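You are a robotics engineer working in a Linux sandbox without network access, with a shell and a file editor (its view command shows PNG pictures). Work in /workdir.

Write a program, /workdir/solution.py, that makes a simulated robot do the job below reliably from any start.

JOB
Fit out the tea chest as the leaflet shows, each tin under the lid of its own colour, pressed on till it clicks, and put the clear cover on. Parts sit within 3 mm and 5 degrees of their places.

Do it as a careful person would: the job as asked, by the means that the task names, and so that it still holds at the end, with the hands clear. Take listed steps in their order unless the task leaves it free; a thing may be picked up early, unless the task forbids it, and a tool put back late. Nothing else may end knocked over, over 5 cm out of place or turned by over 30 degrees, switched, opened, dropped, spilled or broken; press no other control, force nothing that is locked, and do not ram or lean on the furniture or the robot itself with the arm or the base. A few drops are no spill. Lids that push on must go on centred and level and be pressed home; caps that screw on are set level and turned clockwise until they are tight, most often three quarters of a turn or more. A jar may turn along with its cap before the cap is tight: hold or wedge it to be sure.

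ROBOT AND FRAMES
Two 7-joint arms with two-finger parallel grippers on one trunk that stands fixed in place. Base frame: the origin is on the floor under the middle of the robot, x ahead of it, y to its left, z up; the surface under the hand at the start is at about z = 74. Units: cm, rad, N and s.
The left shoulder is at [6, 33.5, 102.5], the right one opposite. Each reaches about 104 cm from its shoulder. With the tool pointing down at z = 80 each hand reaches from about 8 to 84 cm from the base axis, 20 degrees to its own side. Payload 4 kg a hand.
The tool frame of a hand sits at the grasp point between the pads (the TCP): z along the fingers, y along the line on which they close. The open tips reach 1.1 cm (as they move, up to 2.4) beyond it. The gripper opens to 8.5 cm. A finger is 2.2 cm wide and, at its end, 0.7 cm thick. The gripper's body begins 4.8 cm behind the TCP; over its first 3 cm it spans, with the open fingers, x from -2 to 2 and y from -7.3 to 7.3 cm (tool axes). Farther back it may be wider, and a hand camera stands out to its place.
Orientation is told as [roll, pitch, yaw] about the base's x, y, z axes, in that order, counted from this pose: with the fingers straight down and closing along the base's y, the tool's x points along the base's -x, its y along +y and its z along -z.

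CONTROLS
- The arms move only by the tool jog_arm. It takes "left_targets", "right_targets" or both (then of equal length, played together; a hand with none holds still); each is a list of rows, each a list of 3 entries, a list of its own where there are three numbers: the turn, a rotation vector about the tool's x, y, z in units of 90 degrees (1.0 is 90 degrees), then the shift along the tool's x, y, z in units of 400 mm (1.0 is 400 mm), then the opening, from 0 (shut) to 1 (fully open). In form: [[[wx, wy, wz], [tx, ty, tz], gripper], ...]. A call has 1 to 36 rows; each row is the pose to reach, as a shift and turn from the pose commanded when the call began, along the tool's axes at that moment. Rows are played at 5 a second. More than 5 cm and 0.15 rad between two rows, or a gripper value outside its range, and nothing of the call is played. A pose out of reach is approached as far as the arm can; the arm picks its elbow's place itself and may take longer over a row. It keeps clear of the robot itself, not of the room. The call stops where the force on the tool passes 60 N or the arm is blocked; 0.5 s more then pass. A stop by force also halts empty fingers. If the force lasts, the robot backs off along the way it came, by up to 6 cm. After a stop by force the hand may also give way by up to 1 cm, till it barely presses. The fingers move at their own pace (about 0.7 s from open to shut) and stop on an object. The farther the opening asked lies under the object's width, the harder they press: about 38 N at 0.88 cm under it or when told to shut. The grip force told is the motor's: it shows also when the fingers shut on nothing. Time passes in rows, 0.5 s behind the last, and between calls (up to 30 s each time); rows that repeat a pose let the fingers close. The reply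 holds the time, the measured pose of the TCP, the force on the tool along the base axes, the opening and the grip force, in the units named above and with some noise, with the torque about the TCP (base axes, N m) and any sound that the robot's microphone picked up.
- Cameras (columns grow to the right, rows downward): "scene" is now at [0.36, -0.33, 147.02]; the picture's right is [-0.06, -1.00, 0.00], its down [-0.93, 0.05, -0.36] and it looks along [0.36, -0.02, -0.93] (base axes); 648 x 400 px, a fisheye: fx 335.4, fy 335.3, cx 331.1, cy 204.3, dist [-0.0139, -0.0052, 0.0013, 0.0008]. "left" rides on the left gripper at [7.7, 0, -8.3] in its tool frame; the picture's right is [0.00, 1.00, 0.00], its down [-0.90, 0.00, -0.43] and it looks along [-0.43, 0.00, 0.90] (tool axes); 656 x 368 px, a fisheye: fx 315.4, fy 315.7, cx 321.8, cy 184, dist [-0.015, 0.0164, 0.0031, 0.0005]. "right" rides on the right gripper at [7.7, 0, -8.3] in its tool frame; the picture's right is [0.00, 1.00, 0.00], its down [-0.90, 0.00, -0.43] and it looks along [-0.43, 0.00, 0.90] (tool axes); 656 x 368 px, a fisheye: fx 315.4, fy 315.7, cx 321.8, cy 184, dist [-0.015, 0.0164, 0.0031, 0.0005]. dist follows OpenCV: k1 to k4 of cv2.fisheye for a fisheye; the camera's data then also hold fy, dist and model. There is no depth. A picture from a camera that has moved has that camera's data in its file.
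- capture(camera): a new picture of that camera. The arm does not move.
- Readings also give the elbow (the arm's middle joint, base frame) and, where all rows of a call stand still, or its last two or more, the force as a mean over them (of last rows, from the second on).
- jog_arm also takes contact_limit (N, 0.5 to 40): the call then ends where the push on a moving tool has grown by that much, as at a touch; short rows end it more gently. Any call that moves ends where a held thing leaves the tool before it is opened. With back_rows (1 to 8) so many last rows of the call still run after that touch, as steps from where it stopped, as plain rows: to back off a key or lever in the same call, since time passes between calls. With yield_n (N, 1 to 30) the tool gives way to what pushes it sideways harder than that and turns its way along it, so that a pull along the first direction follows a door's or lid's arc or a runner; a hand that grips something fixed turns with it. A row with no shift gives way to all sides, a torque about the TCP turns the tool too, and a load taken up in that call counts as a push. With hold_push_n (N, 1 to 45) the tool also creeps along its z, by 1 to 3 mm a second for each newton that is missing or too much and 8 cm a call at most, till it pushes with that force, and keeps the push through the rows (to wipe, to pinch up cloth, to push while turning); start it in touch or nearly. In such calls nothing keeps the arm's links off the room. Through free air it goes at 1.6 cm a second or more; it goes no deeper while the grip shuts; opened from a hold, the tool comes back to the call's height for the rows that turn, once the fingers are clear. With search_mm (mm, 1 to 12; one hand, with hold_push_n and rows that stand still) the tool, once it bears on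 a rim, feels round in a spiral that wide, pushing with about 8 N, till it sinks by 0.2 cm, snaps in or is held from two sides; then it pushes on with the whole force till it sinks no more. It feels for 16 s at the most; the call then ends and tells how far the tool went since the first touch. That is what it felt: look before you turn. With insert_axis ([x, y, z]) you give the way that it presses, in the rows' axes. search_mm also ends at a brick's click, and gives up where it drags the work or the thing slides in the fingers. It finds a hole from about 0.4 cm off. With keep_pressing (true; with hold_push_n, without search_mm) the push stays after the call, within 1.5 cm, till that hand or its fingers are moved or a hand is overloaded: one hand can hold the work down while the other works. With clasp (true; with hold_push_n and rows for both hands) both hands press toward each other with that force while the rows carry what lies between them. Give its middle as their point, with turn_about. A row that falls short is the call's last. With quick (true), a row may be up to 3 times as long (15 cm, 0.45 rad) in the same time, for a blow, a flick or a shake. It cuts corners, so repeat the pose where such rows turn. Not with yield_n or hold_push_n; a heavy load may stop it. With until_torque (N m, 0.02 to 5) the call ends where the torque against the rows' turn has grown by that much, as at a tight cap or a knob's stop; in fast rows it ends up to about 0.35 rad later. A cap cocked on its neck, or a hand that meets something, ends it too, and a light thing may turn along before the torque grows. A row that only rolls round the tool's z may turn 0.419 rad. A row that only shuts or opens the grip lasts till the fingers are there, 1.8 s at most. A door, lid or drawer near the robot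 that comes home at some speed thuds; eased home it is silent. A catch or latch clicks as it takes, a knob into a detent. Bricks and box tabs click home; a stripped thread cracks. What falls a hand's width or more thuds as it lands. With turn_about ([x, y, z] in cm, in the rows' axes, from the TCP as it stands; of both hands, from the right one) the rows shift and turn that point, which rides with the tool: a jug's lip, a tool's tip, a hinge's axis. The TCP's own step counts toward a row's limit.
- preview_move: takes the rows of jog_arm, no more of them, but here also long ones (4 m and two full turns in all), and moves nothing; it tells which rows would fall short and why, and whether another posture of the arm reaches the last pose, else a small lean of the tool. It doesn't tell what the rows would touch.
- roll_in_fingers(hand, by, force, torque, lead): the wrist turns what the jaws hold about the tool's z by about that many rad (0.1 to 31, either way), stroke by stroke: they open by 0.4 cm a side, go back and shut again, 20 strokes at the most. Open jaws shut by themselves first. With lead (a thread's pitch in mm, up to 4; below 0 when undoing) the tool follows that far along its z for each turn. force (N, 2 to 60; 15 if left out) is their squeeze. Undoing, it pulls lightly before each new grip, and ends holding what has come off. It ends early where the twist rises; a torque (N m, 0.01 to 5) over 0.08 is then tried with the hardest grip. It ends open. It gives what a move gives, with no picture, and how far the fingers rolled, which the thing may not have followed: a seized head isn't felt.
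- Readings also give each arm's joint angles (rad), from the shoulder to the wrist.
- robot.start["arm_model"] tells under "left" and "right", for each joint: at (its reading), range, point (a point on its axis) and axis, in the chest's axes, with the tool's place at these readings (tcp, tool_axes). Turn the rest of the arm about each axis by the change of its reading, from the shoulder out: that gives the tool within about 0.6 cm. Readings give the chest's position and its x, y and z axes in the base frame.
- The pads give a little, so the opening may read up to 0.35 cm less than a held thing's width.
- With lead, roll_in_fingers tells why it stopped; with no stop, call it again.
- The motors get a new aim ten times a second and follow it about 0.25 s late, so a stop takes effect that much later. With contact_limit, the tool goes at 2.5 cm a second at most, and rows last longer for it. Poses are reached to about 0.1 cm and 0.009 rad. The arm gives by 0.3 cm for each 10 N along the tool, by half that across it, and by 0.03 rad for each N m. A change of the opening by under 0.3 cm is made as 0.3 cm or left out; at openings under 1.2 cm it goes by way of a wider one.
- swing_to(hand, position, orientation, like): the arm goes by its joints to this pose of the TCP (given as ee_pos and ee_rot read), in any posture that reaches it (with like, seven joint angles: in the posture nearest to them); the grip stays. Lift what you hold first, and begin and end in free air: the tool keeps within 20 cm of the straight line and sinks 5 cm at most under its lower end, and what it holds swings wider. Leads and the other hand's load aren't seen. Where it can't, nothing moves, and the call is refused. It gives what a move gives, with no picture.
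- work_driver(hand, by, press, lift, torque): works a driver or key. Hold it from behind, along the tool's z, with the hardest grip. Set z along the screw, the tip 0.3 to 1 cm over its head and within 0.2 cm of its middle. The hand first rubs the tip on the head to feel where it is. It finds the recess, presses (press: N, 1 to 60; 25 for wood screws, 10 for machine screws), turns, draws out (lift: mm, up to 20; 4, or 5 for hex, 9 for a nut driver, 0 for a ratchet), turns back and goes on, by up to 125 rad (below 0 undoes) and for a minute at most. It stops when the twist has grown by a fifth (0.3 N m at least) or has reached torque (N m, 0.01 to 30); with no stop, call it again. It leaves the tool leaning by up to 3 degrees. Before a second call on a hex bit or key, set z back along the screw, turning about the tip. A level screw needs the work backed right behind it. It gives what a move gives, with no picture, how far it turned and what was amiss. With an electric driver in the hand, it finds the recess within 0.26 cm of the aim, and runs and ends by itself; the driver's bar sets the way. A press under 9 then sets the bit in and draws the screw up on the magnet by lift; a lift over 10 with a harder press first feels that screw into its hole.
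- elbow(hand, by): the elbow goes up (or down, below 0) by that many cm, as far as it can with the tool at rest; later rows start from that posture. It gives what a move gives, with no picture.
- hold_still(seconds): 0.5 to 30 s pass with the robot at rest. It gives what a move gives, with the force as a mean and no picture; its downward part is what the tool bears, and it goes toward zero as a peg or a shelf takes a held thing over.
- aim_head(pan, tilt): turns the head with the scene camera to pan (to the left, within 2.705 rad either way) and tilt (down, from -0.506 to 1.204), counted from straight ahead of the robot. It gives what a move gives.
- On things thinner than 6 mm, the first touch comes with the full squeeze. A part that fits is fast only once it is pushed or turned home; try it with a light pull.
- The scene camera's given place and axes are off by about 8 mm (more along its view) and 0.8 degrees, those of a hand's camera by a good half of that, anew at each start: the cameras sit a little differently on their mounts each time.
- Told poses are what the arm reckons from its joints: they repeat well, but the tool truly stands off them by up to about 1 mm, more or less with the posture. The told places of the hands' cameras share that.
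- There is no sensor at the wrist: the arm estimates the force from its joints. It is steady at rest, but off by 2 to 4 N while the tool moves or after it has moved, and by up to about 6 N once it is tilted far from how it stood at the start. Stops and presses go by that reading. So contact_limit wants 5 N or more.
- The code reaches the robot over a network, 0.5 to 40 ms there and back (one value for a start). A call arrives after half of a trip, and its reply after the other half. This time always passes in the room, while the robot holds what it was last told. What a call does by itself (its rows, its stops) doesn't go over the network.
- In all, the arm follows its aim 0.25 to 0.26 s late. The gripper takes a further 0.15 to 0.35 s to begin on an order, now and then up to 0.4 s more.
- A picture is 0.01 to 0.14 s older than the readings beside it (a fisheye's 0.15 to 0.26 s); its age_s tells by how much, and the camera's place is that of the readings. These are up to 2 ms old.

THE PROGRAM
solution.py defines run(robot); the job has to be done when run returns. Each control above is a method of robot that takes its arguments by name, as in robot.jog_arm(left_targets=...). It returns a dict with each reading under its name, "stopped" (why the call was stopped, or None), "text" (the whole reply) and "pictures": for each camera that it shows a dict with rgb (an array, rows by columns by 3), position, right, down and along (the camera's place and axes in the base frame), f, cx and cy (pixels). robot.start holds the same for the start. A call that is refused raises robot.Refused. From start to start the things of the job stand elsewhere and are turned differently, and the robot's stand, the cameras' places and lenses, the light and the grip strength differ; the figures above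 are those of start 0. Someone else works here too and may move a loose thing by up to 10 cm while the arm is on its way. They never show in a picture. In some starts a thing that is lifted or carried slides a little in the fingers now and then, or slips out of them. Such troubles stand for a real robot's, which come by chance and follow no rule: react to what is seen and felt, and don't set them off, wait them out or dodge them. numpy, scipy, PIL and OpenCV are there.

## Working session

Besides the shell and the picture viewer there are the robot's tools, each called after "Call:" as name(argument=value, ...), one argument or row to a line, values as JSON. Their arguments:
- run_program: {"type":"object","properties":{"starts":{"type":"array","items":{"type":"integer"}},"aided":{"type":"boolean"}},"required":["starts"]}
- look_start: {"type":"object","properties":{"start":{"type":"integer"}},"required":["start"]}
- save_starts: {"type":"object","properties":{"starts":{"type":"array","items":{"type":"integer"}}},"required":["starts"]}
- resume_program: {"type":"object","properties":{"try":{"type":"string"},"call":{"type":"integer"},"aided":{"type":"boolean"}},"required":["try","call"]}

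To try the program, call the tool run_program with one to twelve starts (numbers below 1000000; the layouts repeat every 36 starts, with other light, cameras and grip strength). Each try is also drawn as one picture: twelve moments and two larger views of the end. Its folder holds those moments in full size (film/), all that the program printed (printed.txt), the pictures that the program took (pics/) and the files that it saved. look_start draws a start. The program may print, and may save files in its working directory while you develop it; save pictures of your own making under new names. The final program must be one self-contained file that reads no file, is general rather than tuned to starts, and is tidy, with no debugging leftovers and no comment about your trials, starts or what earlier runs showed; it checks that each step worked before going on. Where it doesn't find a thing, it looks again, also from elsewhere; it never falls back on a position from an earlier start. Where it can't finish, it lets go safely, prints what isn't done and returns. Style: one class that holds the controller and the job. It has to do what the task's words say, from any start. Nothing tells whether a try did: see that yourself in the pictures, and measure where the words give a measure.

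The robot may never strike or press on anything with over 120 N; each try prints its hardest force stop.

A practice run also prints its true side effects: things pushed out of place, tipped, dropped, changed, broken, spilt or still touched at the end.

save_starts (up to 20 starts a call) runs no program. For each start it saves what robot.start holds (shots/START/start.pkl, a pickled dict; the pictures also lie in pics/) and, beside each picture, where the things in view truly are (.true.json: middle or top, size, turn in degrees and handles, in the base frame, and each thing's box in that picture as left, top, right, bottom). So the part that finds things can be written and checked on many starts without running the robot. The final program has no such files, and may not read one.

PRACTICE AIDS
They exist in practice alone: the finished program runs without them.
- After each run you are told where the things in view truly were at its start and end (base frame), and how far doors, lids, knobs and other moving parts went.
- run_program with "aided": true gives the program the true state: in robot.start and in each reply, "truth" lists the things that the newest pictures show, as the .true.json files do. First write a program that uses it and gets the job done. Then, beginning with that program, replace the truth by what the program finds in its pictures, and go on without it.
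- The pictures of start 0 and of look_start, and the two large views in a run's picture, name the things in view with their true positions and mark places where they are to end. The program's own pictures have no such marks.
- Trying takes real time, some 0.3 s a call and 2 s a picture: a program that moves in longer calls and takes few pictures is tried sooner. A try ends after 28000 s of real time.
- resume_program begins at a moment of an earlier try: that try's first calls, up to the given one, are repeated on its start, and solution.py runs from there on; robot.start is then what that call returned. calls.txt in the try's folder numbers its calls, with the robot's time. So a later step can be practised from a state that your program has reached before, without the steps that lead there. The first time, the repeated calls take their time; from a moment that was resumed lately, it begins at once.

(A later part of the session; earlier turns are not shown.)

```bash
cd /workdir; ls; ls dev; wc -l dev/job.py
```

```text
dev
pics
runs
shots
solution.py
start0
a.png
b.png
ba.py
ba_x.pkl
base.py
ed.py
grid.py
hook.py
job.py
job_v1.py
job_v2.py
job_v3.py
job_v4.py
job_v5.py
job_v6.py
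job_v7.py
job_v8.py
job_v9.py
mk.py
off.py
s.png
sheet.py
show.py
sum.sh
t1.py
t10.py
t11.py
t12.py
t13.py
t14.py
t15.py
t16.py
t17.py
t18.py
t19.py
t2.py
t20.py
t21.py
t22.py
t23.py
t24.py
t25.py
t26.py
t27.py
t28.py
t29.py
t3.py
t30.py
t31.py
t32.py
t33.py
t34.py
t35.py
t36.py
t37.py
t38.py
t39.py
t4.py
t40.py
t41.py
t42.py
t5.py
t6.py
t7.py
t8.py
t9.py
vis.py
x1.py
x2.py
x3.py
x4.py
x5.py
x6.py
1754 dev/job.py
```

```bash
cd /workdir; sed -n 1,620p dev/job.py
```

```text
"""Fit out the tea chest as its leaflet shows: dividers, tins, lids, scoop, cover.

Lengths are in cm, angles in rad. A pose is a 4x4 matrix. A part's frame has its origin in the
middle of its underside, z up. The chest's x points to the scoop's bay and its y to the back row.
"""
import itertools
import re
from types import SimpleNamespace

import cv2
import numpy as np
from scipy.ndimage import gaussian_filter1d
from scipy.spatial.transform import Rotation

PI = np.pi
UP = np.array([0.0, 0.0, 1.0])
CIRCLE = np.arange(24) * PI / 12
inv = np.linalg.inv
norm = np.linalg.norm

# The robot.
SIDE = {"left": 1, "right": -1}
TOOL_DOWN = np.diag([-1.0, 1.0, -1.0, 1.0])
SHOULDER = np.array([6.0, 33.3, 102.5])
UPPER_ARM, FOREARM, WRIST_LENGTH = 42.1, 31.4, 30.95
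REACH_MIN, REACH_MAX, STEEPEST = 25.5, 72.3, 1.42
CAMERA_PLACE, CAMERA_TILT = (7.7, 0.0, -8.25), 0.445
TABLE = 74.0
TABLE_HALF, TABLE_FROM_LEAFLET = np.array([40, 60]), (3, -20, 0)
CLEAR, FAR = TABLE + 8.0, 200.0
ELBOW_UP = [0.0, 0.3, 0.0, 1.5, 0.0, 1.4, 0.0]

# The kit, as the leaflet shows it.
FLOOR, LEDGE, RIM = 0.75, 2.72, 4.2
BASE_HALF, LIP_HALF, INSIDE_HALF = (13.65, 8.05), (12.75, 7.13), (11.84, 6.24)
SLOTS = (-5.6, 0.9, 7.4)
LONG_PLACE, SCOOP_PLACE = -1.85, 10.15
CELLS = {"red": (-8.85, 3.25), "green": (-2.35, 3.25), "yellow": (4.15, 3.25),
         "blue": (-8.85, -3.25), "white": (-2.35, -3.25), "purple": (4.15, -3.25)}
HALF_LENGTH = {"short": 6.55, "long": 10.3}
RACK_ROWS, RACK_FLOOR = (-4.5, -1.5, 1.5, 4.5), 1.8
LID_SEAT = 4.1
SCOOP_TILT, BOWL_PLAY = 0.29, 0.42

# Solids of a thing: middle x, y, half length, half width, corner radius, bottom, top.
SOLIDS = {
    "short": [(0, 0, 6.55, 0.25, 0, 0, 3.4)],
    "long": [(0, 0, 10.3, 0.25, 0, 0, 3.4)],
    "tin": [(0, 0, 0, 0, 2.6, 0, 4.1), (0, 0, 0, 0, 2.45, 4.1, 5.2)],
    "lid": [(0, 0, 0, 0, 2.75, 0, 1.3)],
    "scoop": [(-1.4, 0, 3.6, 0.6, 0, 0, 1.6), (3.55, 0, 0, 0, 1.35, 0, 2.2)],
    "cover": [(0, 0, 3.0, 0.7, 0, 4.5, 6.0), (0, 0, 13.45, 7.85, 0, 0, 4.5)],
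    "rack": [(0, 0, 5.8, 6.2, 0, 0, 1.8), (-4.9, 0, 0.8, 5.7, 0, 1.8, 2.8),
             (4.9, 0, 0.8, 5.7, 0, 1.8, 2.8)],
    "leaflet": [(0, 8.5 + d / 2, 21, 8.5 - d / 2, 0, 0, 1.75 * (d + 1)) for d in range(15)],
    "chest": [(0, 0, *BASE_HALF, 0, 0, FLOOR)] + [
        wall for (a, b), top in ((BASE_HALF, LEDGE), (LIP_HALF, RIM)) for s in (-1, 1) for wall in (
            (s * (a + INSIDE_HALF[0]) / 2, 0, (a - INSIDE_HALF[0]) / 2, b, 0, 0, top),
            (0, s * (b + INSIDE_HALF[1]) / 2, a, (b - INSIDE_HALF[1]) / 2, 0, 0, top))],
}
HAND_BODY = [(0, 0, 2, 7.3, 0, -7.8, -4.8), (0, 0, 0, 0, 4.5, -24, -7.8), (8.25, 0, 2.25, 5, 0, -12, -6)]
ROUND = ("tin", "lid")
# Narrow gaps that tell which way round a thing is: a point in each, and the direction across it.
GAPS = {
    "chest": [(x, y, RIM, 1, 0, 0) for x in SLOTS for y in (-6.4, 6.4)] + [(-12.0, 0, RIM, 0, 1, 0)],
    "short": [(0, 0, z, 1, 0, 0) for z in (2.3, 2.7, 3.1)],
    "long": [(x - LONG_PLACE, 0, z, 1, 0, 0) for x in SLOTS for z in (0.3, 0.7, 1.1)],
}
# Where the fingertips take a part: x, z, the tool's yaw, and how much that way is to be avoided.
GRASPS = {**{kind: [(0, 1.9, 0, 0), (0, 1.9, PI, 0)] for kind in HALF_LENGTH},
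          "tin": [(0, 4.2, 0, 0)], "lid": [(0, 0.25, 0, 0)], "scoop": [(-3.8, 0.7, PI, 0), (-3.8, 0.7, 0, 3)],
          "cover": [(0, 4.7, k * PI / 2, 1.5 * (k % 2)) for k in range(4)]}
# Width between the pads when held, the extra opening on the way in, and how deep a part goes in.
WIDTH = {"short": 0.5, "long": 0.5, "tin": 4.9, "lid": 5.5, "scoop": 1.2, "cover": 1.4}
GAP = {"short": 1.4, "long": 1.4, "tin": 2.0, "lid": 1.6, "scoop": 1.8, "cover": 2.0}
DEPTH = {"short": 3.45, "long": 3.45, "tin": 3.45, "lid": 1.1, "scoop": 3.45, "cover": 3.5}
# The heights above its place at which a divider enters slots, and above which a part counts as jammed.
ENTRIES = {"short": (3.45,), "long": (3.45, 1.7)}
JAMMED = {"short": 1.1, "long": 2.0, "tin": 0.7, "lid": 0.7, "scoop": 0.3, "cover": 1.0}
# Where to seek a part in the chest that is not at its place, and the share of edges that a thing must show.
STRAYS = {"scoop": [(x, y) for y in (0, 0.5, 1) for x in (0, -0.5, 0.5, -1, 1)],
          **{kind: [(0, 0), (0.3, 0), (-0.3, 0), (0, 0.3), (0, -0.3)] for kind in ROUND}}
SEEN = 0.42
# How high over its place a part may be measured and still count as seated.
SEATED = 0.4
# The cost above which a pinch is not worth trying.
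HOPELESS = 16

# Colours in log units from the table's: red less green, blue less green, darkest, brightest.
COLOURS = [
    ("table", 0, 0, -0.7, 0.3), ("table", 0.09, 0.05, -0.1, 0.3),
    ("red", 1.3, 0.05, -1.0, 0), ("green", -0.42, -0.42, -1.0, 0),
    ("yellow", 0.4, -1.05, -0.5, 0.45), ("blue", -0.35, 0.62, -0.9, 0),
    ("purple", 0.56, 0.75, -0.8, 0.1), ("white", 0.25, 0.06, 0, 0.9),
    ("wood", 0.62, -0.32, -1.2, 0.1), ("wood", 0.78, -0.6, -1.7, -0.6),
    ("pale", 0.4, -0.22, -0.15, 0.7), ("tea", 0.43, 0.01, -0.85, -0.5),
    ("tea", 0.13, -0.31, -0.55, -0.25), ("brass", 0.2, -0.75, -1.1, -0.5),
    ("brass", 0.7, -1.35, -1.4, -0.3), ("dark", 0.13, 0.09, -2.5, -0.9),
]
# Kinds of edge, told by what falls from its inner to its outer side.
REDNESS, BRIGHTNESS, DARKNESS, HUE, ANY = range(5)


class TeaChestJob:
    """Sees, plans and moves; holds all that is known of the things on the table."""

    def __init__(self, robot):
        self.robot = robot
        self.state = dict(robot.start)
        self.opening = {hand: 8.5 for hand in SIDE}
        self.held = {hand: None for hand in SIDE}
        self.table = np.array([60, 0, TABLE])
        self.searches = 0
        self.clicked = False
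        mount = np.eye(4)
        mount[:3, :3] = Rotation.from_euler("zy", [PI / 2, -CAMERA_TILT]).as_matrix()
        mount[:3, 3] = CAMERA_PLACE
        self.mount = {hand: mount for hand in SIDE}
        self.chest, self.rack, self.leaflet = (self.thing(k) for k in ("chest", "rack", "leaflet"))
        self.dividers = [self.thing("short", home=(x, 0, FLOOR, PI / 2)) for x in SLOTS]
        self.dividers.append(self.thing("long", home=(LONG_PLACE, 0, FLOOR)))
        self.tins = {c: self.thing("tin", c, (*at, FLOOR)) for c, at in CELLS.items()}
        self.lids = {c: self.thing("lid", c, (*at, FLOOR + LID_SEAT)) for c, at in CELLS.items()}
        self.scoop = self.thing("scoop", home=(SCOOP_PLACE, 0, FLOOR, PI / 2))
        self.cover = self.thing("cover", home=(0, 0, LEDGE))
        self.parts = [*self.dividers, *self.tins.values(), *self.lids.values(),
                      self.scoop, self.cover]

    def thing(self, kind, colour=None, home=()):
        """A part's stage is ready (it stands upright), astray (it may lie anyhow), placed or done."""
        name = f"{kind} divider" if kind in HALF_LENGTH else f"{colour} {kind}" if colour else kind
        return SimpleNamespace(kind=kind, colour=colour, name=name, home=self.frame(*home), pose=None,
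                               stage="ready", racked=kind in HALF_LENGTH, hand=None, grasp=None,
                               grip=None, fast=False, doubt=None, jams=0, missed=[])

    # ---------------------------------------------------------------- geometry

    @staticmethod
    def frame(x=0.0, y=0.0, z=0.0, yaw=0.0, pitch=0.0, roll=0.0):
        pose = np.eye(4)
        pose[:3, :3] = Rotation.from_euler("xyz", [roll, pitch, yaw]).as_matrix()
        pose[:3, 3] = x, y, z
        return pose

    @staticmethod
    def figures(pose):
        """The x, y, z, yaw, pitch and roll that frame() makes this pose of."""
        return np.r_[pose[:3, 3], np.arctan2(pose[1, 0], pose[0, 0]), -np.arcsin(np.clip(pose[2, 0], -1, 1)),
                     np.arctan2(pose[2, 1], pose[2, 2])]

    @staticmethod
    def apply(pose, points):
        return np.asarray(points, float) @ pose[:3, :3].T + pose[:3, 3]

    def turned(self, pose, point, *angles):
        """The pose, turned about a point of its own by this yaw, pitch and roll."""
        return pose @ self.frame(*point, *angles) @ self.frame(*-np.asarray(point, float))

    def raised(self, pose, by):
        return self.frame(z=by) @ pose

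    @staticmethod
    def tip(width):
        """How far the fingertips reach beyond the TCP at this opening."""
        return np.sqrt(5.71 ** 2 - (width / 2 - 0.55) ** 2) - 3.26

    def hand_solids(self, width):
        """The fingers and their links, in the tool's frame."""
        tip, half = self.tip(width), width / 2
        return [solid for s in (-1, 1) for solid in (
            (0, s * (half + 0.35), 1.25, 0.45, 0, tip - 4, tip + 0.1),
            (0, s * (half + 1.0), 0.9, 0.45, 0, tip - 4, tip - 0.9),
            (0, s * (half + 2.2), 2.1, 2.3, 0, -8, tip - 3.3))]

    def hand_points(self, width):
        """Outer points of the hand and its camera, in the tool's frame."""
        tip, half = self.tip(width), width / 2
        fingers = [(x, s * (half + y), tip - back) for x in np.linspace(-1.1, 1.1, 5) for s in (-1, 1)
                   for back, thick in ((0, 0.7), (0.6, 0.9), (1.2, 1.3), (2.1, 1.7), (3, 2.2))
                   for y in (0, thick)]
        rows = [(0, 2, half + 3.3, tip - 4.2), (0, 2, 7.3, -4.8), (0, 2, 7.3, -7.8),
                *((0, 4.5, 4.5, z) for z in (-9, -12.5, -16, -20)),
                *((8.25, 2.25, 5, z) for z in (-6, -9, -12))]
        body = [(x + i * a, j * b, z) for x, a, b, z in rows for i in (-1, 0, 1) for j in (-1, 0, 1)
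                if j or z < -4.5]
        return np.array(fingers + body)

    @staticmethod
    def skin(solids, spacing):
        """Points spread over the faces of solids: place, outward normal, area, number of the solid."""
        def steps(half):
            count = int(np.ceil(2 * half / spacing))
            return ((np.arange(count) + 0.5) * 2 / count - 1) * half, 2 * half / count

        rows = []
        for number, (x, y, a, b, radius, low, high) in enumerate(solids):
            middle, size = np.array([x, y, (low + high) / 2]), (a + radius, b + radius, (high - low) / 2)
            for axis in (2,) if radius else (0, 1, 2):
                (us, du), (vs, dv) = steps(size[axis - 2]), steps(size[axis - 1])
                normal, first, second = np.roll(np.eye(3), -axis, 0)
                rows += [(*(middle + s * size[axis] * normal + u * first + v * second), *(s * normal),
                          du * dv, number) for s in (-1, 1) for u in us for v in vs
                         if not radius or np.hypot(u, v) < radius]
            if radius:
                (arcs, du), (zs, dv) = steps(PI * radius), steps(size[2])
                normals = [np.array([np.cos(t), np.sin(t), 0]) for t in arcs / radius]
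                rows += [(*(middle + radius * n + z * UP), *n, du * dv, number) for n in normals for z in zs]
        return np.array(rows)

    @staticmethod
    def opaque(thing):
        """The solids of a thing that show in a picture; of the cover that is only the handle."""
        return SOLIDS[thing.kind][:1] if thing.kind == "cover" else SOLIDS[thing.kind]

    def middle(self, thing):
        """The middle of what shows of a thing, in its own frame."""
        return np.array([0, 0, (self.opaque(thing)[0][5] + self.opaque(thing)[-1][6]) / 2])

    def known(self, but):
        """All other things whose place is known."""
        things = self.chest, self.rack, self.leaflet, *self.parts
        return [thing for thing in things if thing.pose is not None and thing is not but]

    def scenery(self, but):
        return [(thing.pose, SOLIDS[thing.kind]) for thing in self.known(but)]

    def clearance(self, points, scenery):
        """Each point's distance from the nearest solid."""
        least = np.full(points.shape[:-1], 99.0)
        for pose, solids in scenery:
            p = self.apply(inv(pose), points)
            for x, y, a, b, radius, low, high in solids:
                d = np.abs(p[..., :2] - (x, y)) - (a, b)
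                side = norm(np.maximum(d, 0), axis=-1) + np.minimum(d.max(-1), 0) - radius
                over = np.maximum(p[..., 2] - high, low - p[..., 2])
                outside = np.hypot(np.maximum(side, 0), np.maximum(over, 0))
                least = np.minimum(least, outside + np.minimum(np.maximum(side, over), 0))
        return least

    def sight(self, eye, points, scenery):
        """What share of the way from the eye to each point is free of solids."""
        free = np.ones(len(points))
        for pose, solids in scenery:
            back = inv(pose)
            origin = self.apply(back, eye)
            ray = self.apply(back, points) - origin
            ray[np.abs(ray) < 1e-9] = 1e-9
            for x, y, a, b, radius, low, high in solids:
                near = (np.array([x - a - radius, y - b - radius, low]) - origin) / ray
                far = (np.array([x + a + radius, y + b + radius, high]) - origin) / ray
                enter = np.maximum(np.minimum(near, far).max(1), 0)
                leave = np.minimum(np.maximum(near, far).min(1), 1)
                if radius:
                    offset, flat = origin[:2] - (x, y), (ray[:, :2] ** 2).sum(1)
                    middle = -(ray[:, :2] @ offset) / flat
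                    half = np.sqrt(np.maximum(middle ** 2 - (offset @ offset - radius ** 2) / flat, 0))
                    enter, leave = np.maximum(enter, middle - half), np.minimum(leave, middle + half)
                free = np.minimum(free, np.where((leave - enter) * norm(ray, axis=1) > 0.03, enter, 1))
        return free

    def hidden(self, eye, points, scenery):
        return self.sight(eye, points, scenery) < 1

    # ---------------------------------------------------------------- pictures

    def look(self, camera):
        """A new picture with what is needed to measure in it."""
        return self.view_of(camera, self.robot.capture(camera=camera)["pictures"][camera])

    def view_of(self, camera, picture):
        view = SimpleNamespace(camera=camera, lens=picture, rgb=picture["rgb"].astype(np.float32),
                               shares=None, fingers=[])
        if camera == "scene":
            view.pose = np.eye(4)
            view.pose[:3] = np.column_stack([picture[k] for k in ("right", "down", "along", "position")])
        else:
            view.tool = self.tool(camera)
            view.pose = view.tool @ self.mount[camera]
            view.fingers = [(view.tool, self.hand_solids(self.state[camera + "_width"]))]
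        return view

    def past_load(self, view):
        """The view, with what its hand holds counted among the things that hide others."""
        part = self.held[view.camera]
        view.fingers += [(view.tool @ part.grip, self.opaque(part))] if part else []
        return view

    @staticmethod
    def project(view, points, pose=None):
        pose = view.pose if pose is None else pose
        q = (points - pose[:3, 3]) @ pose[:3, :3]
        radius = np.hypot(q[..., 0], q[..., 1]) + 1e-9
        angle = np.arctan2(radius, q[..., 2])
        lens = view.lens
< truncated lines 295-379 >
... y in zip(self.dividers, RACK_ROWS) if d.racked]
        return [(border(5.0, 5.4, 1.2, 5), ["wood", "pale"]),
                (np.vstack([grid(np.array([-0.93, -0.6, -0.25, 0.25, 0.6, 0.93]) * half, [y], [5.1])
                            for half, y in racked]), ["pale"]),
                (grid((-9.5, -8, 8, 9.5), [RACK_ROWS[-1]], (3.9, 4.9)), ["pale"]),
                (np.r_[grid((-8.2, 8.2), RACK_ROWS[:2], [3.5]), grid((-4, 0, 4), [-8.3], [1.5]),
                       grid((-11.6, 11.6), [RACK_ROWS[-1]], [4.2])], ["table"])]

    def match(self, view, marks, places, height):
        """How well the colours fit with the thing at each of these x, y and yaw: 0 to 1."""
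        shares = self.colour_shares(view)
        turn = np.exp(1j * places[:, 2:])
        score = np.ones(len(places))
        for points, names in marks:
            flat = places[:, :1] + 1j * places[:, 1:2] + turn * (points[:, 0] + 1j * points[:, 1])
            world = np.stack([flat.real, flat.imag, np.broadcast_to(points[:, 2] + height, flat.shape)], -1)
            pixels = self.project(view, world)
            seen = self.inside(view, pixels, 2)
            seen &= ~self.hidden(view.pose[:3, 3], world.reshape(-1, 3), view.fingers).reshape(seen.shape)
            values = np.clip(self.sample(sum(shares[n] for n in names), pixels), 0, 1)
            score *= (values * seen).sum(1) / np.maximum(seen.sum(1), 0.6 * len(points))
        return score ** (1 / len(marks))

    def spots(self, step, near=None, within=0.0):
        """A grid of x and y over the table; with `near`, over the part of it round that point."""
        axes = [middle + np.arange(-half, half, step) for middle, half in zip(self.table, TABLE_HALF + 3)]
        spots = np.stack(np.meshgrid(*axes), -1).reshape(-1, 2)
        if near is None:
            return spots
        distance = np.abs(spots - near[:2]).max(1)
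        return spots[distance < distance.min() + within]

    def search(self, view, thing, near=None, within=13.0, height=TABLE):
        """The pose at which the thing's colours fit the picture best, and how well."""
        marks, eye = self.marks(thing), view.pose[:3, 3]
        is_round = thing.kind in ROUND
        step = 1.5 if thing.kind in ("chest", "leaflet") else 0.8
        yaws = np.arange(1 if is_round else 36) * PI / 18
        if thing.kind == "leaflet":
            yaws = np.linspace(-0.3, 0.3, 7) - PI / 2
        elif thing is self.rack and not self.dividers[0].racked:
            step, yaws = 0.4, np.linspace(-0.7, 0.7, 21) + self.figures(thing.pose)[3]
        spots = self.spots(step, near, within)

        def rate(places, groups):
            if is_round:
                places[:, 2] = np.arctan2(eye[1] - places[:, 1], eye[0] - places[:, 0])
            return np.concatenate([self.match(view, groups, places[i:i + 20000], height)
                                   for i in range(0, len(places), 20000)])

        def vacant(spots):
            """Which spots do not put a thing of wood on the wood of another."""
            wooden = [(t.pose, SOLIDS[t.kind]) for t in self.known(thing) if t.kind in ("chest", "rack", "scoop")]
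            room = self.clearance(np.insert(spots, 2, height + 0.3, axis=1), wooden)
            return room > {"scoop": -0.2, "rack": 3, "cover": 5.5}.get(thing.kind, -np.inf)

        spots = spots[vacant(spots)]
        if thing is not self.leaflet and self.leaflet.pose is not None:
            across, behind, _ = self.apply(inv(self.leaflet.pose), np.insert(spots, 2, height, axis=1)).T
            spots = spots[(np.abs(across) > 21) | (behind < 0)]
        points, names = marks[0]
        seeds = np.column_stack([spots, np.zeros(len(spots))])
        if thing.kind not in ("chest", "leaflet"):
            middle = np.array([(x, y, points[0, 2]) for x in (-1, 0, 1) for y in (-1, 0, 1)])
            spots = spots[np.argsort(-rate(seeds, [(middle, names)]))[:2500]]
        places = np.array([(*spot, yaw) for spot in spots for yaw in yaws])
        if thing is self.scoop:
            places = places[vacant(places[:, :2] - 4 * np.c_[np.cos(places[:, 2]), np.sin(places[:, 2])])]
        places = places[np.argsort(-rate(places, [(points[::3], names)]))[:6000]]
        best = places[np.argsort(-rate(places, marks))[:12]]
        steps = np.array([(x, y, t) for x in (-1, 0, 1) for y in (-1, 0, 1) for t in (-1, 0, 1)])
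        for size in (0.6, 0.4, 0.3, 0.15):
            places = (best[:, None] + steps * size * (step, step, 0.15)).reshape(-1, 3)
            scores = rate(places, marks).reshape(len(best), -1)
            best = places.reshape(len(best), -1, 3)[np.arange(len(best)), scores.argmax(1)]
        x, y, yaw = best[scores.max(1).argmax()]
        return self.frame(x, y, height, yaw), scores.max()

    # ---------------------------------------------------------------- finding a part that has fallen

    @staticmethod
    def paints(thing):
        """The colours of a thing's first solid, and of its second one where they differ."""
        return {"tin": [[thing.colour], ["tea"]], "lid": [[thing.colour]],
                "short": [["pale", "wood"]], "long": [["pale", "wood"]],
                "scoop": [["wood"], ["brass", "yellow"]],
                "leaflet": [[colour[0] for colour in COLOURS]]}.get(thing.kind, [["wood"]])

    def depths(self, view, scenery):
        """A picture of how far these solids are from the camera, up to FAR."""
        height, width = view.rgb.shape[:2]
        lens = view.lens
        pixels = np.dstack(np.meshgrid(range(0, width, 2), range(0, height, 2))).reshape(-1, 2) + 0.5
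        flat = (pixels - (lens["cx"], lens["cy"])) / (lens["f"], lens["fy"])
        radius = norm(flat, axis=1, keepdims=True) + 1e-9
        angle = radius / np.polyval([*lens["dist"][::-1], 1], radius ** 2)
        ends = self.apply(view.pose, FAR * np.c_[flat / radius * np.sin(angle), np.cos(angle)])
        depths = FAR * self.sight(view.pose[:3, 3], ends, scenery).reshape(height // 2, -1)
        return cv2.resize(depths, (width, height), interpolation=cv2.INTER_NEAREST)

    def evidence(self, view, part):
        """How far each pixel speaks for each of the part's paints, and the depth of known things.

        A colour says nothing where a known thing has it too.
        """
        shares = self.colour_shares(view)
        others = [(sum(self.paints(t), ["brass"] * (t.colour == "yellow")),
                   self.depths(view, [(t.pose, self.opaque(t))])) for t in self.known(part)]
        others.append((list(shares), self.depths(view, view.fingers)))
        nearest = np.min([depths for _, depths in others], 0)
        maps = []
        for names in self.paints(part):
            telling = 0
            for name in names:
                alike = np.any([depths < np.minimum(nearest + 0.1, FAR)
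                                for paints, depths in others if name in paints], 0)
                telling += shares[name] * (1 - cv2.dilate(alike.astype(np.uint8), np.ones((7, 7))))
            maps.append(telling ** 2 - 0.4 * (1 - sum(shares[name] for name in names)))
        return np.dstack(maps), nearest

    def agreement(self, clues, skin, turns, places, blur):
        """For a skin at each of these turns and places: the area that fits the pictures, and all its area in them."""
        world = np.einsum("nij,pj->npi", turns, skin[:, :3]) + places[:, None]
        normals = np.einsum("nij,pj->npi", turns, skin[:, 3:6])
        fitting, whole = 0, 1e-6
        for view, maps, depths in clues:
            rays = view.pose[:3, 3] - world
            distances = norm(rays, axis=-1)
            pixels = self.project(view, world)
            areas = skin[:, 6] * np.maximum((normals * rays).sum(-1) / distances, 0)
            at = tuple(np.clip(np.round(pixels[..., ::-1]), 0, np.array(depths.shape) - 1).astype(int).T)
            seen = self.inside(view, pixels, 2) & (distances < depths[at].T + 0.5)
            blurred = cv2.GaussianBlur(maps, (0, 0), blur * view.lens["f"] / np.median(distances))
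            values = np.atleast_3d(blurred)[(*at, skin[:, 7:].astype(int))].T
            fitting, whole = fitting + (areas * seen * values).sum(1), whole + areas.sum(1)
        return fitting - whole * np.maximum(TABLE - world[..., 2].min(1), 0) / 2, whole

    def search_fallen(self, views, part, near=None, within=20.0):
        """The pose, in any attitude, at which the part's colours fit the pictures best, and how well."""
        solids, middle = self.opaque(part), self.middle(part)
        skin = self.skin(solids, 0.45)
        skin = skin[self.clearance(skin[:, :3] + 0.05 * skin[:, 3:6], [(np.eye(4), solids)]) > 0]
        if part.kind == "tin":
            skin = skin[(skin[:, 7] == 0) | (skin[:, 5] > 0)]
        skin[:, :3] -= middle
        squares = np.abs(skin[:, :3]).max(0) ** 2
        levers = np.sqrt(squares.sum() - squares)
        clues = [(view, *self.evidence(view, part)) for view in views]

        spots = np.vstack([np.insert(self.spots(1.0, near, within), 2, TABLE + z, axis=1)
                           for z in np.arange(0.5, middle[2] + 7)])
        specks = np.array([(0, 0, 0, *UP, 1, paint) for paint in range(len(self.paints(part)))])
        likely = self.agreement([(view, maps.clip(0), depths) for view, maps, depths in clues], specks,
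                                np.tile(np.eye(3), (len(spots), 1, 1)), spots, 0.8)[0]
        spots = spots[np.argsort(-likely)[:300]]
        random = np.random.default_rng(self.searches)
        self.searches += 1
        turns = Rotation.random(6000, random_state=random)
        places, kin = spots[random.integers(len(spots), size=6000)], 1
        for size, keep in zip(np.geomspace(1.5, 0.08, 30), np.geomspace(80, 4, 30).astype(int)):
            some = random.permutation(skin)[:int(120 / min(size, 1))]
            fitting, whole = self.agreement(clues, some, turns.as_matrix(), places, max(0.4 * size, 0.12))
            scores = fitting - 0.2 * whole
            best = scores.reshape(-1, kin).argmax(1) + np.arange(0, len(scores), kin)
            best, kin = best[np.argsort(-scores[best])[:keep]], 30
            nudges = random.normal(size=(keep * kin, 6)) * size * random.random((keep * kin, 1))
            nudges[::kin] = 0
            turns = turns[best.repeat(kin)] * Rotation.from_rotvec(nudges[:, 3:] / levers)
            places = places[best.repeat(kin)] + nudges[:, :3]
        pose = self.frame(*places[0])
        pose[:3, :3] = turns[0].as_matrix()
        return pose @ self.frame(*-middle), fitting[best[0]] / whole[best[0]]

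    def lights(self, views, thing, points):
        """For each view the log of the red light at these points, and which of them it shows."""
        others = [(t.pose, self.opaque(t)) for t in self.known(thing)]
        for view in views:
            pixels = self.project(view, points)
            hidden = self.hidden(view.pose[:3, 3], points.reshape(-1, 3) + 0.2 * UP, others + view.fingers)
            yield (np.log(self.sample(view.rgb, pixels)[..., 0].clip(0) + 6),
                   self.inside(view, pixels, 3) & ~hidden.reshape(points.shape[:-1]))

    def gap_contrast(self, views, thing, pose):
        """How much darker than their sides the thing's slots or notches are, at this pose."""
        gaps = np.array(GAPS[thing.kind])
        points = self.apply(pose, gaps[:, None, :3] + np.array([[-0.8], [0], [0.8]]) * gaps[:, None, 3:])
        return sum((np.minimum(light[:, 0], light[:, 2]) - light[:, 1])[seen.all(1)].sum()
                   for light, seen in self.lights(views, thing, points))

    def hollowness(self, views, part, pose):
        """Above 0 if the side of a lid or of the scoop's bowl that should be open shows an inner wall."""
        x, z, radius, way = (0, 0, 2.4, -1) if part.kind == "lid" else (3.55, 2.2, 0.7, 1)
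        points = self.apply(pose, [[(x + r * np.cos(a), r * np.sin(a), z) for a in CIRCLE]
                                   for r in radius * np.array([0.4, 0.7, 0.85, 1])])
        total = 0.0
        for view, (light, seen) in zip(views, self.lights(views, part, points)):
            ray = view.pose[:3, 3] - points[0, 0]
            if way * ray @ pose[:3, 2] > 0.3 * norm(ray) and seen.mean() > 0.5:
                total += min(np.ptp(np.percentile(light[seen], (4, 60))), 0.4) - 0.15
        return total

    def settled(self, views, part, pose):
        """A rough pose put the right way round, and flat on the table if it is nearly so."""
        middle = self.middle(part)
        if part.kind in ROUND or part is self.cover:
            x, y, z = pose[:3, 2 * (part.kind in ROUND)]
            pitch = np.arccos(np.clip(z, -1, 1)) - (part is self.cover) * PI / 2
            pose = self.frame(*self.apply(pose, middle), np.arctan2(y, x), pitch) @ self.frame(*-middle)
        if part.kind in HALF_LENGTH:
            ways = [self.turned(pose, middle, yaw, 0, roll) @ self.frame(x) for yaw in (0, PI)
                    for roll in (0, PI) for x in np.linspace(-0.6, 0.6, 7)]
            pose = max(ways, key=lambda p: self.gap_contrast(views, part, p))
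        elif part.kind in ("lid", "scoop"):
            pose = max((pose, self.turned(pose, middle, 0, 0, PI)), key=lambda p: self.hollowness(views, part, p))
        level = self.frame(*self.apply(pose, middle))
        axis = pose[:3, np.abs(pose[2, :3]).argmax()]
        level[:3, :3] = Rotation.from_rotvec(np.cross(axis * np.sign(axis[2]), UP)).as_matrix() @ pose[:3, :3]
        level = level @ self.frame(*-middle)
        level = self.raised(level, TABLE - self.apply(level, self.skin(SOLIDS[part.kind], 0.7)[:, :3])[:, 2].min())
        points = self.skin(self.opaque(part), 0.7)[:, :3]
        return level if norm(self.apply(level - pose, points), axis=1).max() < 0.55 else pose

    # ---------------------------------------------------------------- measuring things by edges

    @staticmethod
    def box_edges(eye, x, a, b, z, back, front, inward=False):
        """Points on the four level edges of a box at height z: place, tangent, outward, kind.

        An edge is of the kind `front` where the face under it shows, and else of the kind `back`.
        """
        rows = []
        for out, along, reach, half in (((1, 0, 0), (0, 1, 0), a, b), ((-1, 0, 0), (0, 1, 0), a, b),
                                        ((0, 1, 0), (1, 0, 0), b, a), ((0, -1, 0), (1, 0, 0), b, a)):
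            out, along = np.array(out, float), np.array(along, float)
            end = max(half - 0.35, 0.3 * half)
            for s in np.linspace(-end, end, max(4, int(half * 4))):
                point = np.array([x, 0, z]) + out * reach + along * s
                normal = -out if inward else out
                facing = (eye - point) @ normal / norm(eye - point)
                kind = back if facing < 0.01 else front if facing > 0.12 or front != BRIGHTNESS else None
                if kind is not None:
                    rows.append([*point, *along, *normal, kind])
```

```bash
cd /workdir; sed -n 294,380p dev/job.py
```

```text
        lens = view.lens
        scale = angle * np.polyval([*lens["dist"][::-1], 1], angle ** 2) / radius
        return np.stack([lens["cx"] + lens["f"] * scale * q[..., 0],
                         lens["cy"] + lens["fy"] * scale * q[..., 1]], -1)

    @staticmethod
    def inside(view, pixels, margin):
        height, width = view.rgb.shape[:2]
        offset = np.abs(pixels - (width / 2, height / 2))
        return ((offset < (width / 2 - margin, height / 2 - margin)).all(-1)
                & (norm(offset, axis=-1) < 0.5 * width))

    @staticmethod
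    def sample(image, pixels):
        flat = pixels.reshape(len(pixels), -1, 2).astype(np.float32)
        values = cv2.remap(image, flat[..., 0], flat[..., 1], cv2.INTER_CUBIC,
                           borderMode=cv2.BORDER_REPLICATE)
        return values.reshape(pixels.shape[:-1] + image.shape[2:])

    def colour_shares(self, view):
        """For each colour a picture of how well the pixels match it, balanced on the table."""
        if view.shares is None:
            log = np.log(cv2.GaussianBlur(view.rgb, (0, 0), 0.7) + 6)
            red, blue, light = log[..., 0] - log[..., 1], log[..., 2] - log[..., 1], log.mean(2)
            tones, spots = np.dstack([red, blue, light]), np.insert(self.spots(2.0), 2, TABLE, axis=1)
            pixels = self.project(view, spots)
            bare = self.inside(view, pixels, 4)
            bare &= ~self.hidden(view.pose[:3, 3], spots, view.fingers + self.scenery(None))
            table = np.median(self.sample(tones, pixels[bare]) if bare.any() else tones.reshape(-1, 3), 0)
            for radius in (0.1, 0.07):
                on = (np.hypot(red - table[0], 1.3 * (blue - table[1])) < radius) & (light > table[2] - 0.7)
                table = np.median(tones[on], 0) if on.any() else table
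            red, blue, light = (tones - table).transpose(2, 0, 1)
            likeness = {}
            for name, r, b, darkest, brightest in COLOURS:
                spread = 0.06 + 0.15 * np.hypot(r, b)
                miss = ((red - r) ** 2 + (blue - b) ** 2) / spread ** 2
                miss += ((light - np.clip(light, darkest, brightest)) / 0.15) ** 2
                likeness[name] = np.maximum(likeness.get(name, 0), np.exp(-miss / 2))
            total = sum(likeness.values()) + 1e-3
            view.shares = {name: (v / total).astype(np.float32) for name, v in likeness.items()}
        return view.shares

    # ---------------------------------------------------------------- finding things by colour

    def marks(self, thing):
        """Groups of points on and round a thing, each with the colours to be seen there.

        The x axis of a round thing is taken to point at the camera.
        """
        def grid(xs, ys, zs):
            return np.array([(x, y, z) for x in xs for y in ys for z in zs], float)

        def ring(radius, z, span=PI, x=0.0, n=12):
            a = (np.arange(n) + 0.5) / n * 2 * span - span
            return np.column_stack([x + radius * np.cos(a), radius * np.sin(a), np.full(n, z)])

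        def border(a, b, z, n=5):
            steps = np.linspace(-0.85, 0.85, n)
            return np.r_[grid(a * steps, (-b, b), [z]), grid((-a, a), b * steps, [z])]

        if thing.kind == "tin":
            return [(np.r_[ring(1.9, 5.1), ring(0.8, 5.1, n=3)], ["tea"]),
                    (np.vstack([ring(2.6, z, 1.0, n=5) for z in (0.6, 2.0, 3.4)]), [thing.colour]),
                    (ring(3.5, 0, 1.6, n=8), ["table", "wood", "pale"])]
        if thing.kind == "lid":
            return [(np.r_[ring(2.3, 1.3), ring(1.0, 1.3, n=4)], [thing.colour]),
                    (ring(3.8, 0.6), ["table", "wood", "pale", "tea"])]
        if thing.kind == "scoop":
            return [(grid(np.linspace(-4.4, 1.2, 6), (-0.25, 0.25), [1.1]), ["wood"]),
                    (ring(0.8, 1.6, x=3.55, n=8), ["brass", "yellow"]),
                    (np.r_[grid((-4, -2, 0), (-1.9, 1.9), [0.8]), grid([-6.2], [0], [0.9])], ["table"]),
                    (ring(2.8, 1.1, 2.0, 3.55, 6), ["table", "wood"])]
        if thing.kind == "cover":
            return [(grid(np.linspace(-2.5, 2.5, 6), (-0.3, 0.3), [5.4]), ["wood"]),
                    (border(4.3, 2.0, 5.2, 3), ["table", "white"]),
                    (grid((-4.3, 4.3), (-0.4, 0.4), [5.2]), ["table", "white"])]
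        if thing.kind == "chest":
            return [(np.r_[border(12.3, 6.7, RIM, 7), border(13.0, 7.4, 1.0, 7)], ["wood"]),
                    (np.r_[border(15.2, 9.6, 0), border(14.4, 8.8, RIM)], ["table"])]
        if thing.kind == "leaflet":
            across, slope = np.linspace(-19, 19, 9), np.linspace(0.8, 3, 3)
            return [(grid(across, [0.3], [0.5]), ["white"]), (grid(across, [-0.7], [0]), ["table"]),
                    (np.vstack([grid((-20.4, 20.4), [d], [1.73 * d]) for d in slope]), ["white"]),
                    (np.vstack([grid((-21.8, 21.8), [d], [1.73 * d]) for d in slope]), ["table"])]
        racked = [(HALF_LENGTH[d.kind], y) for d, y in zip(self.dividers, RACK_ROWS) if d.racked]
        return [(border(5.0, 5.4, 1.2, 5), ["wood", "pale"]),
```

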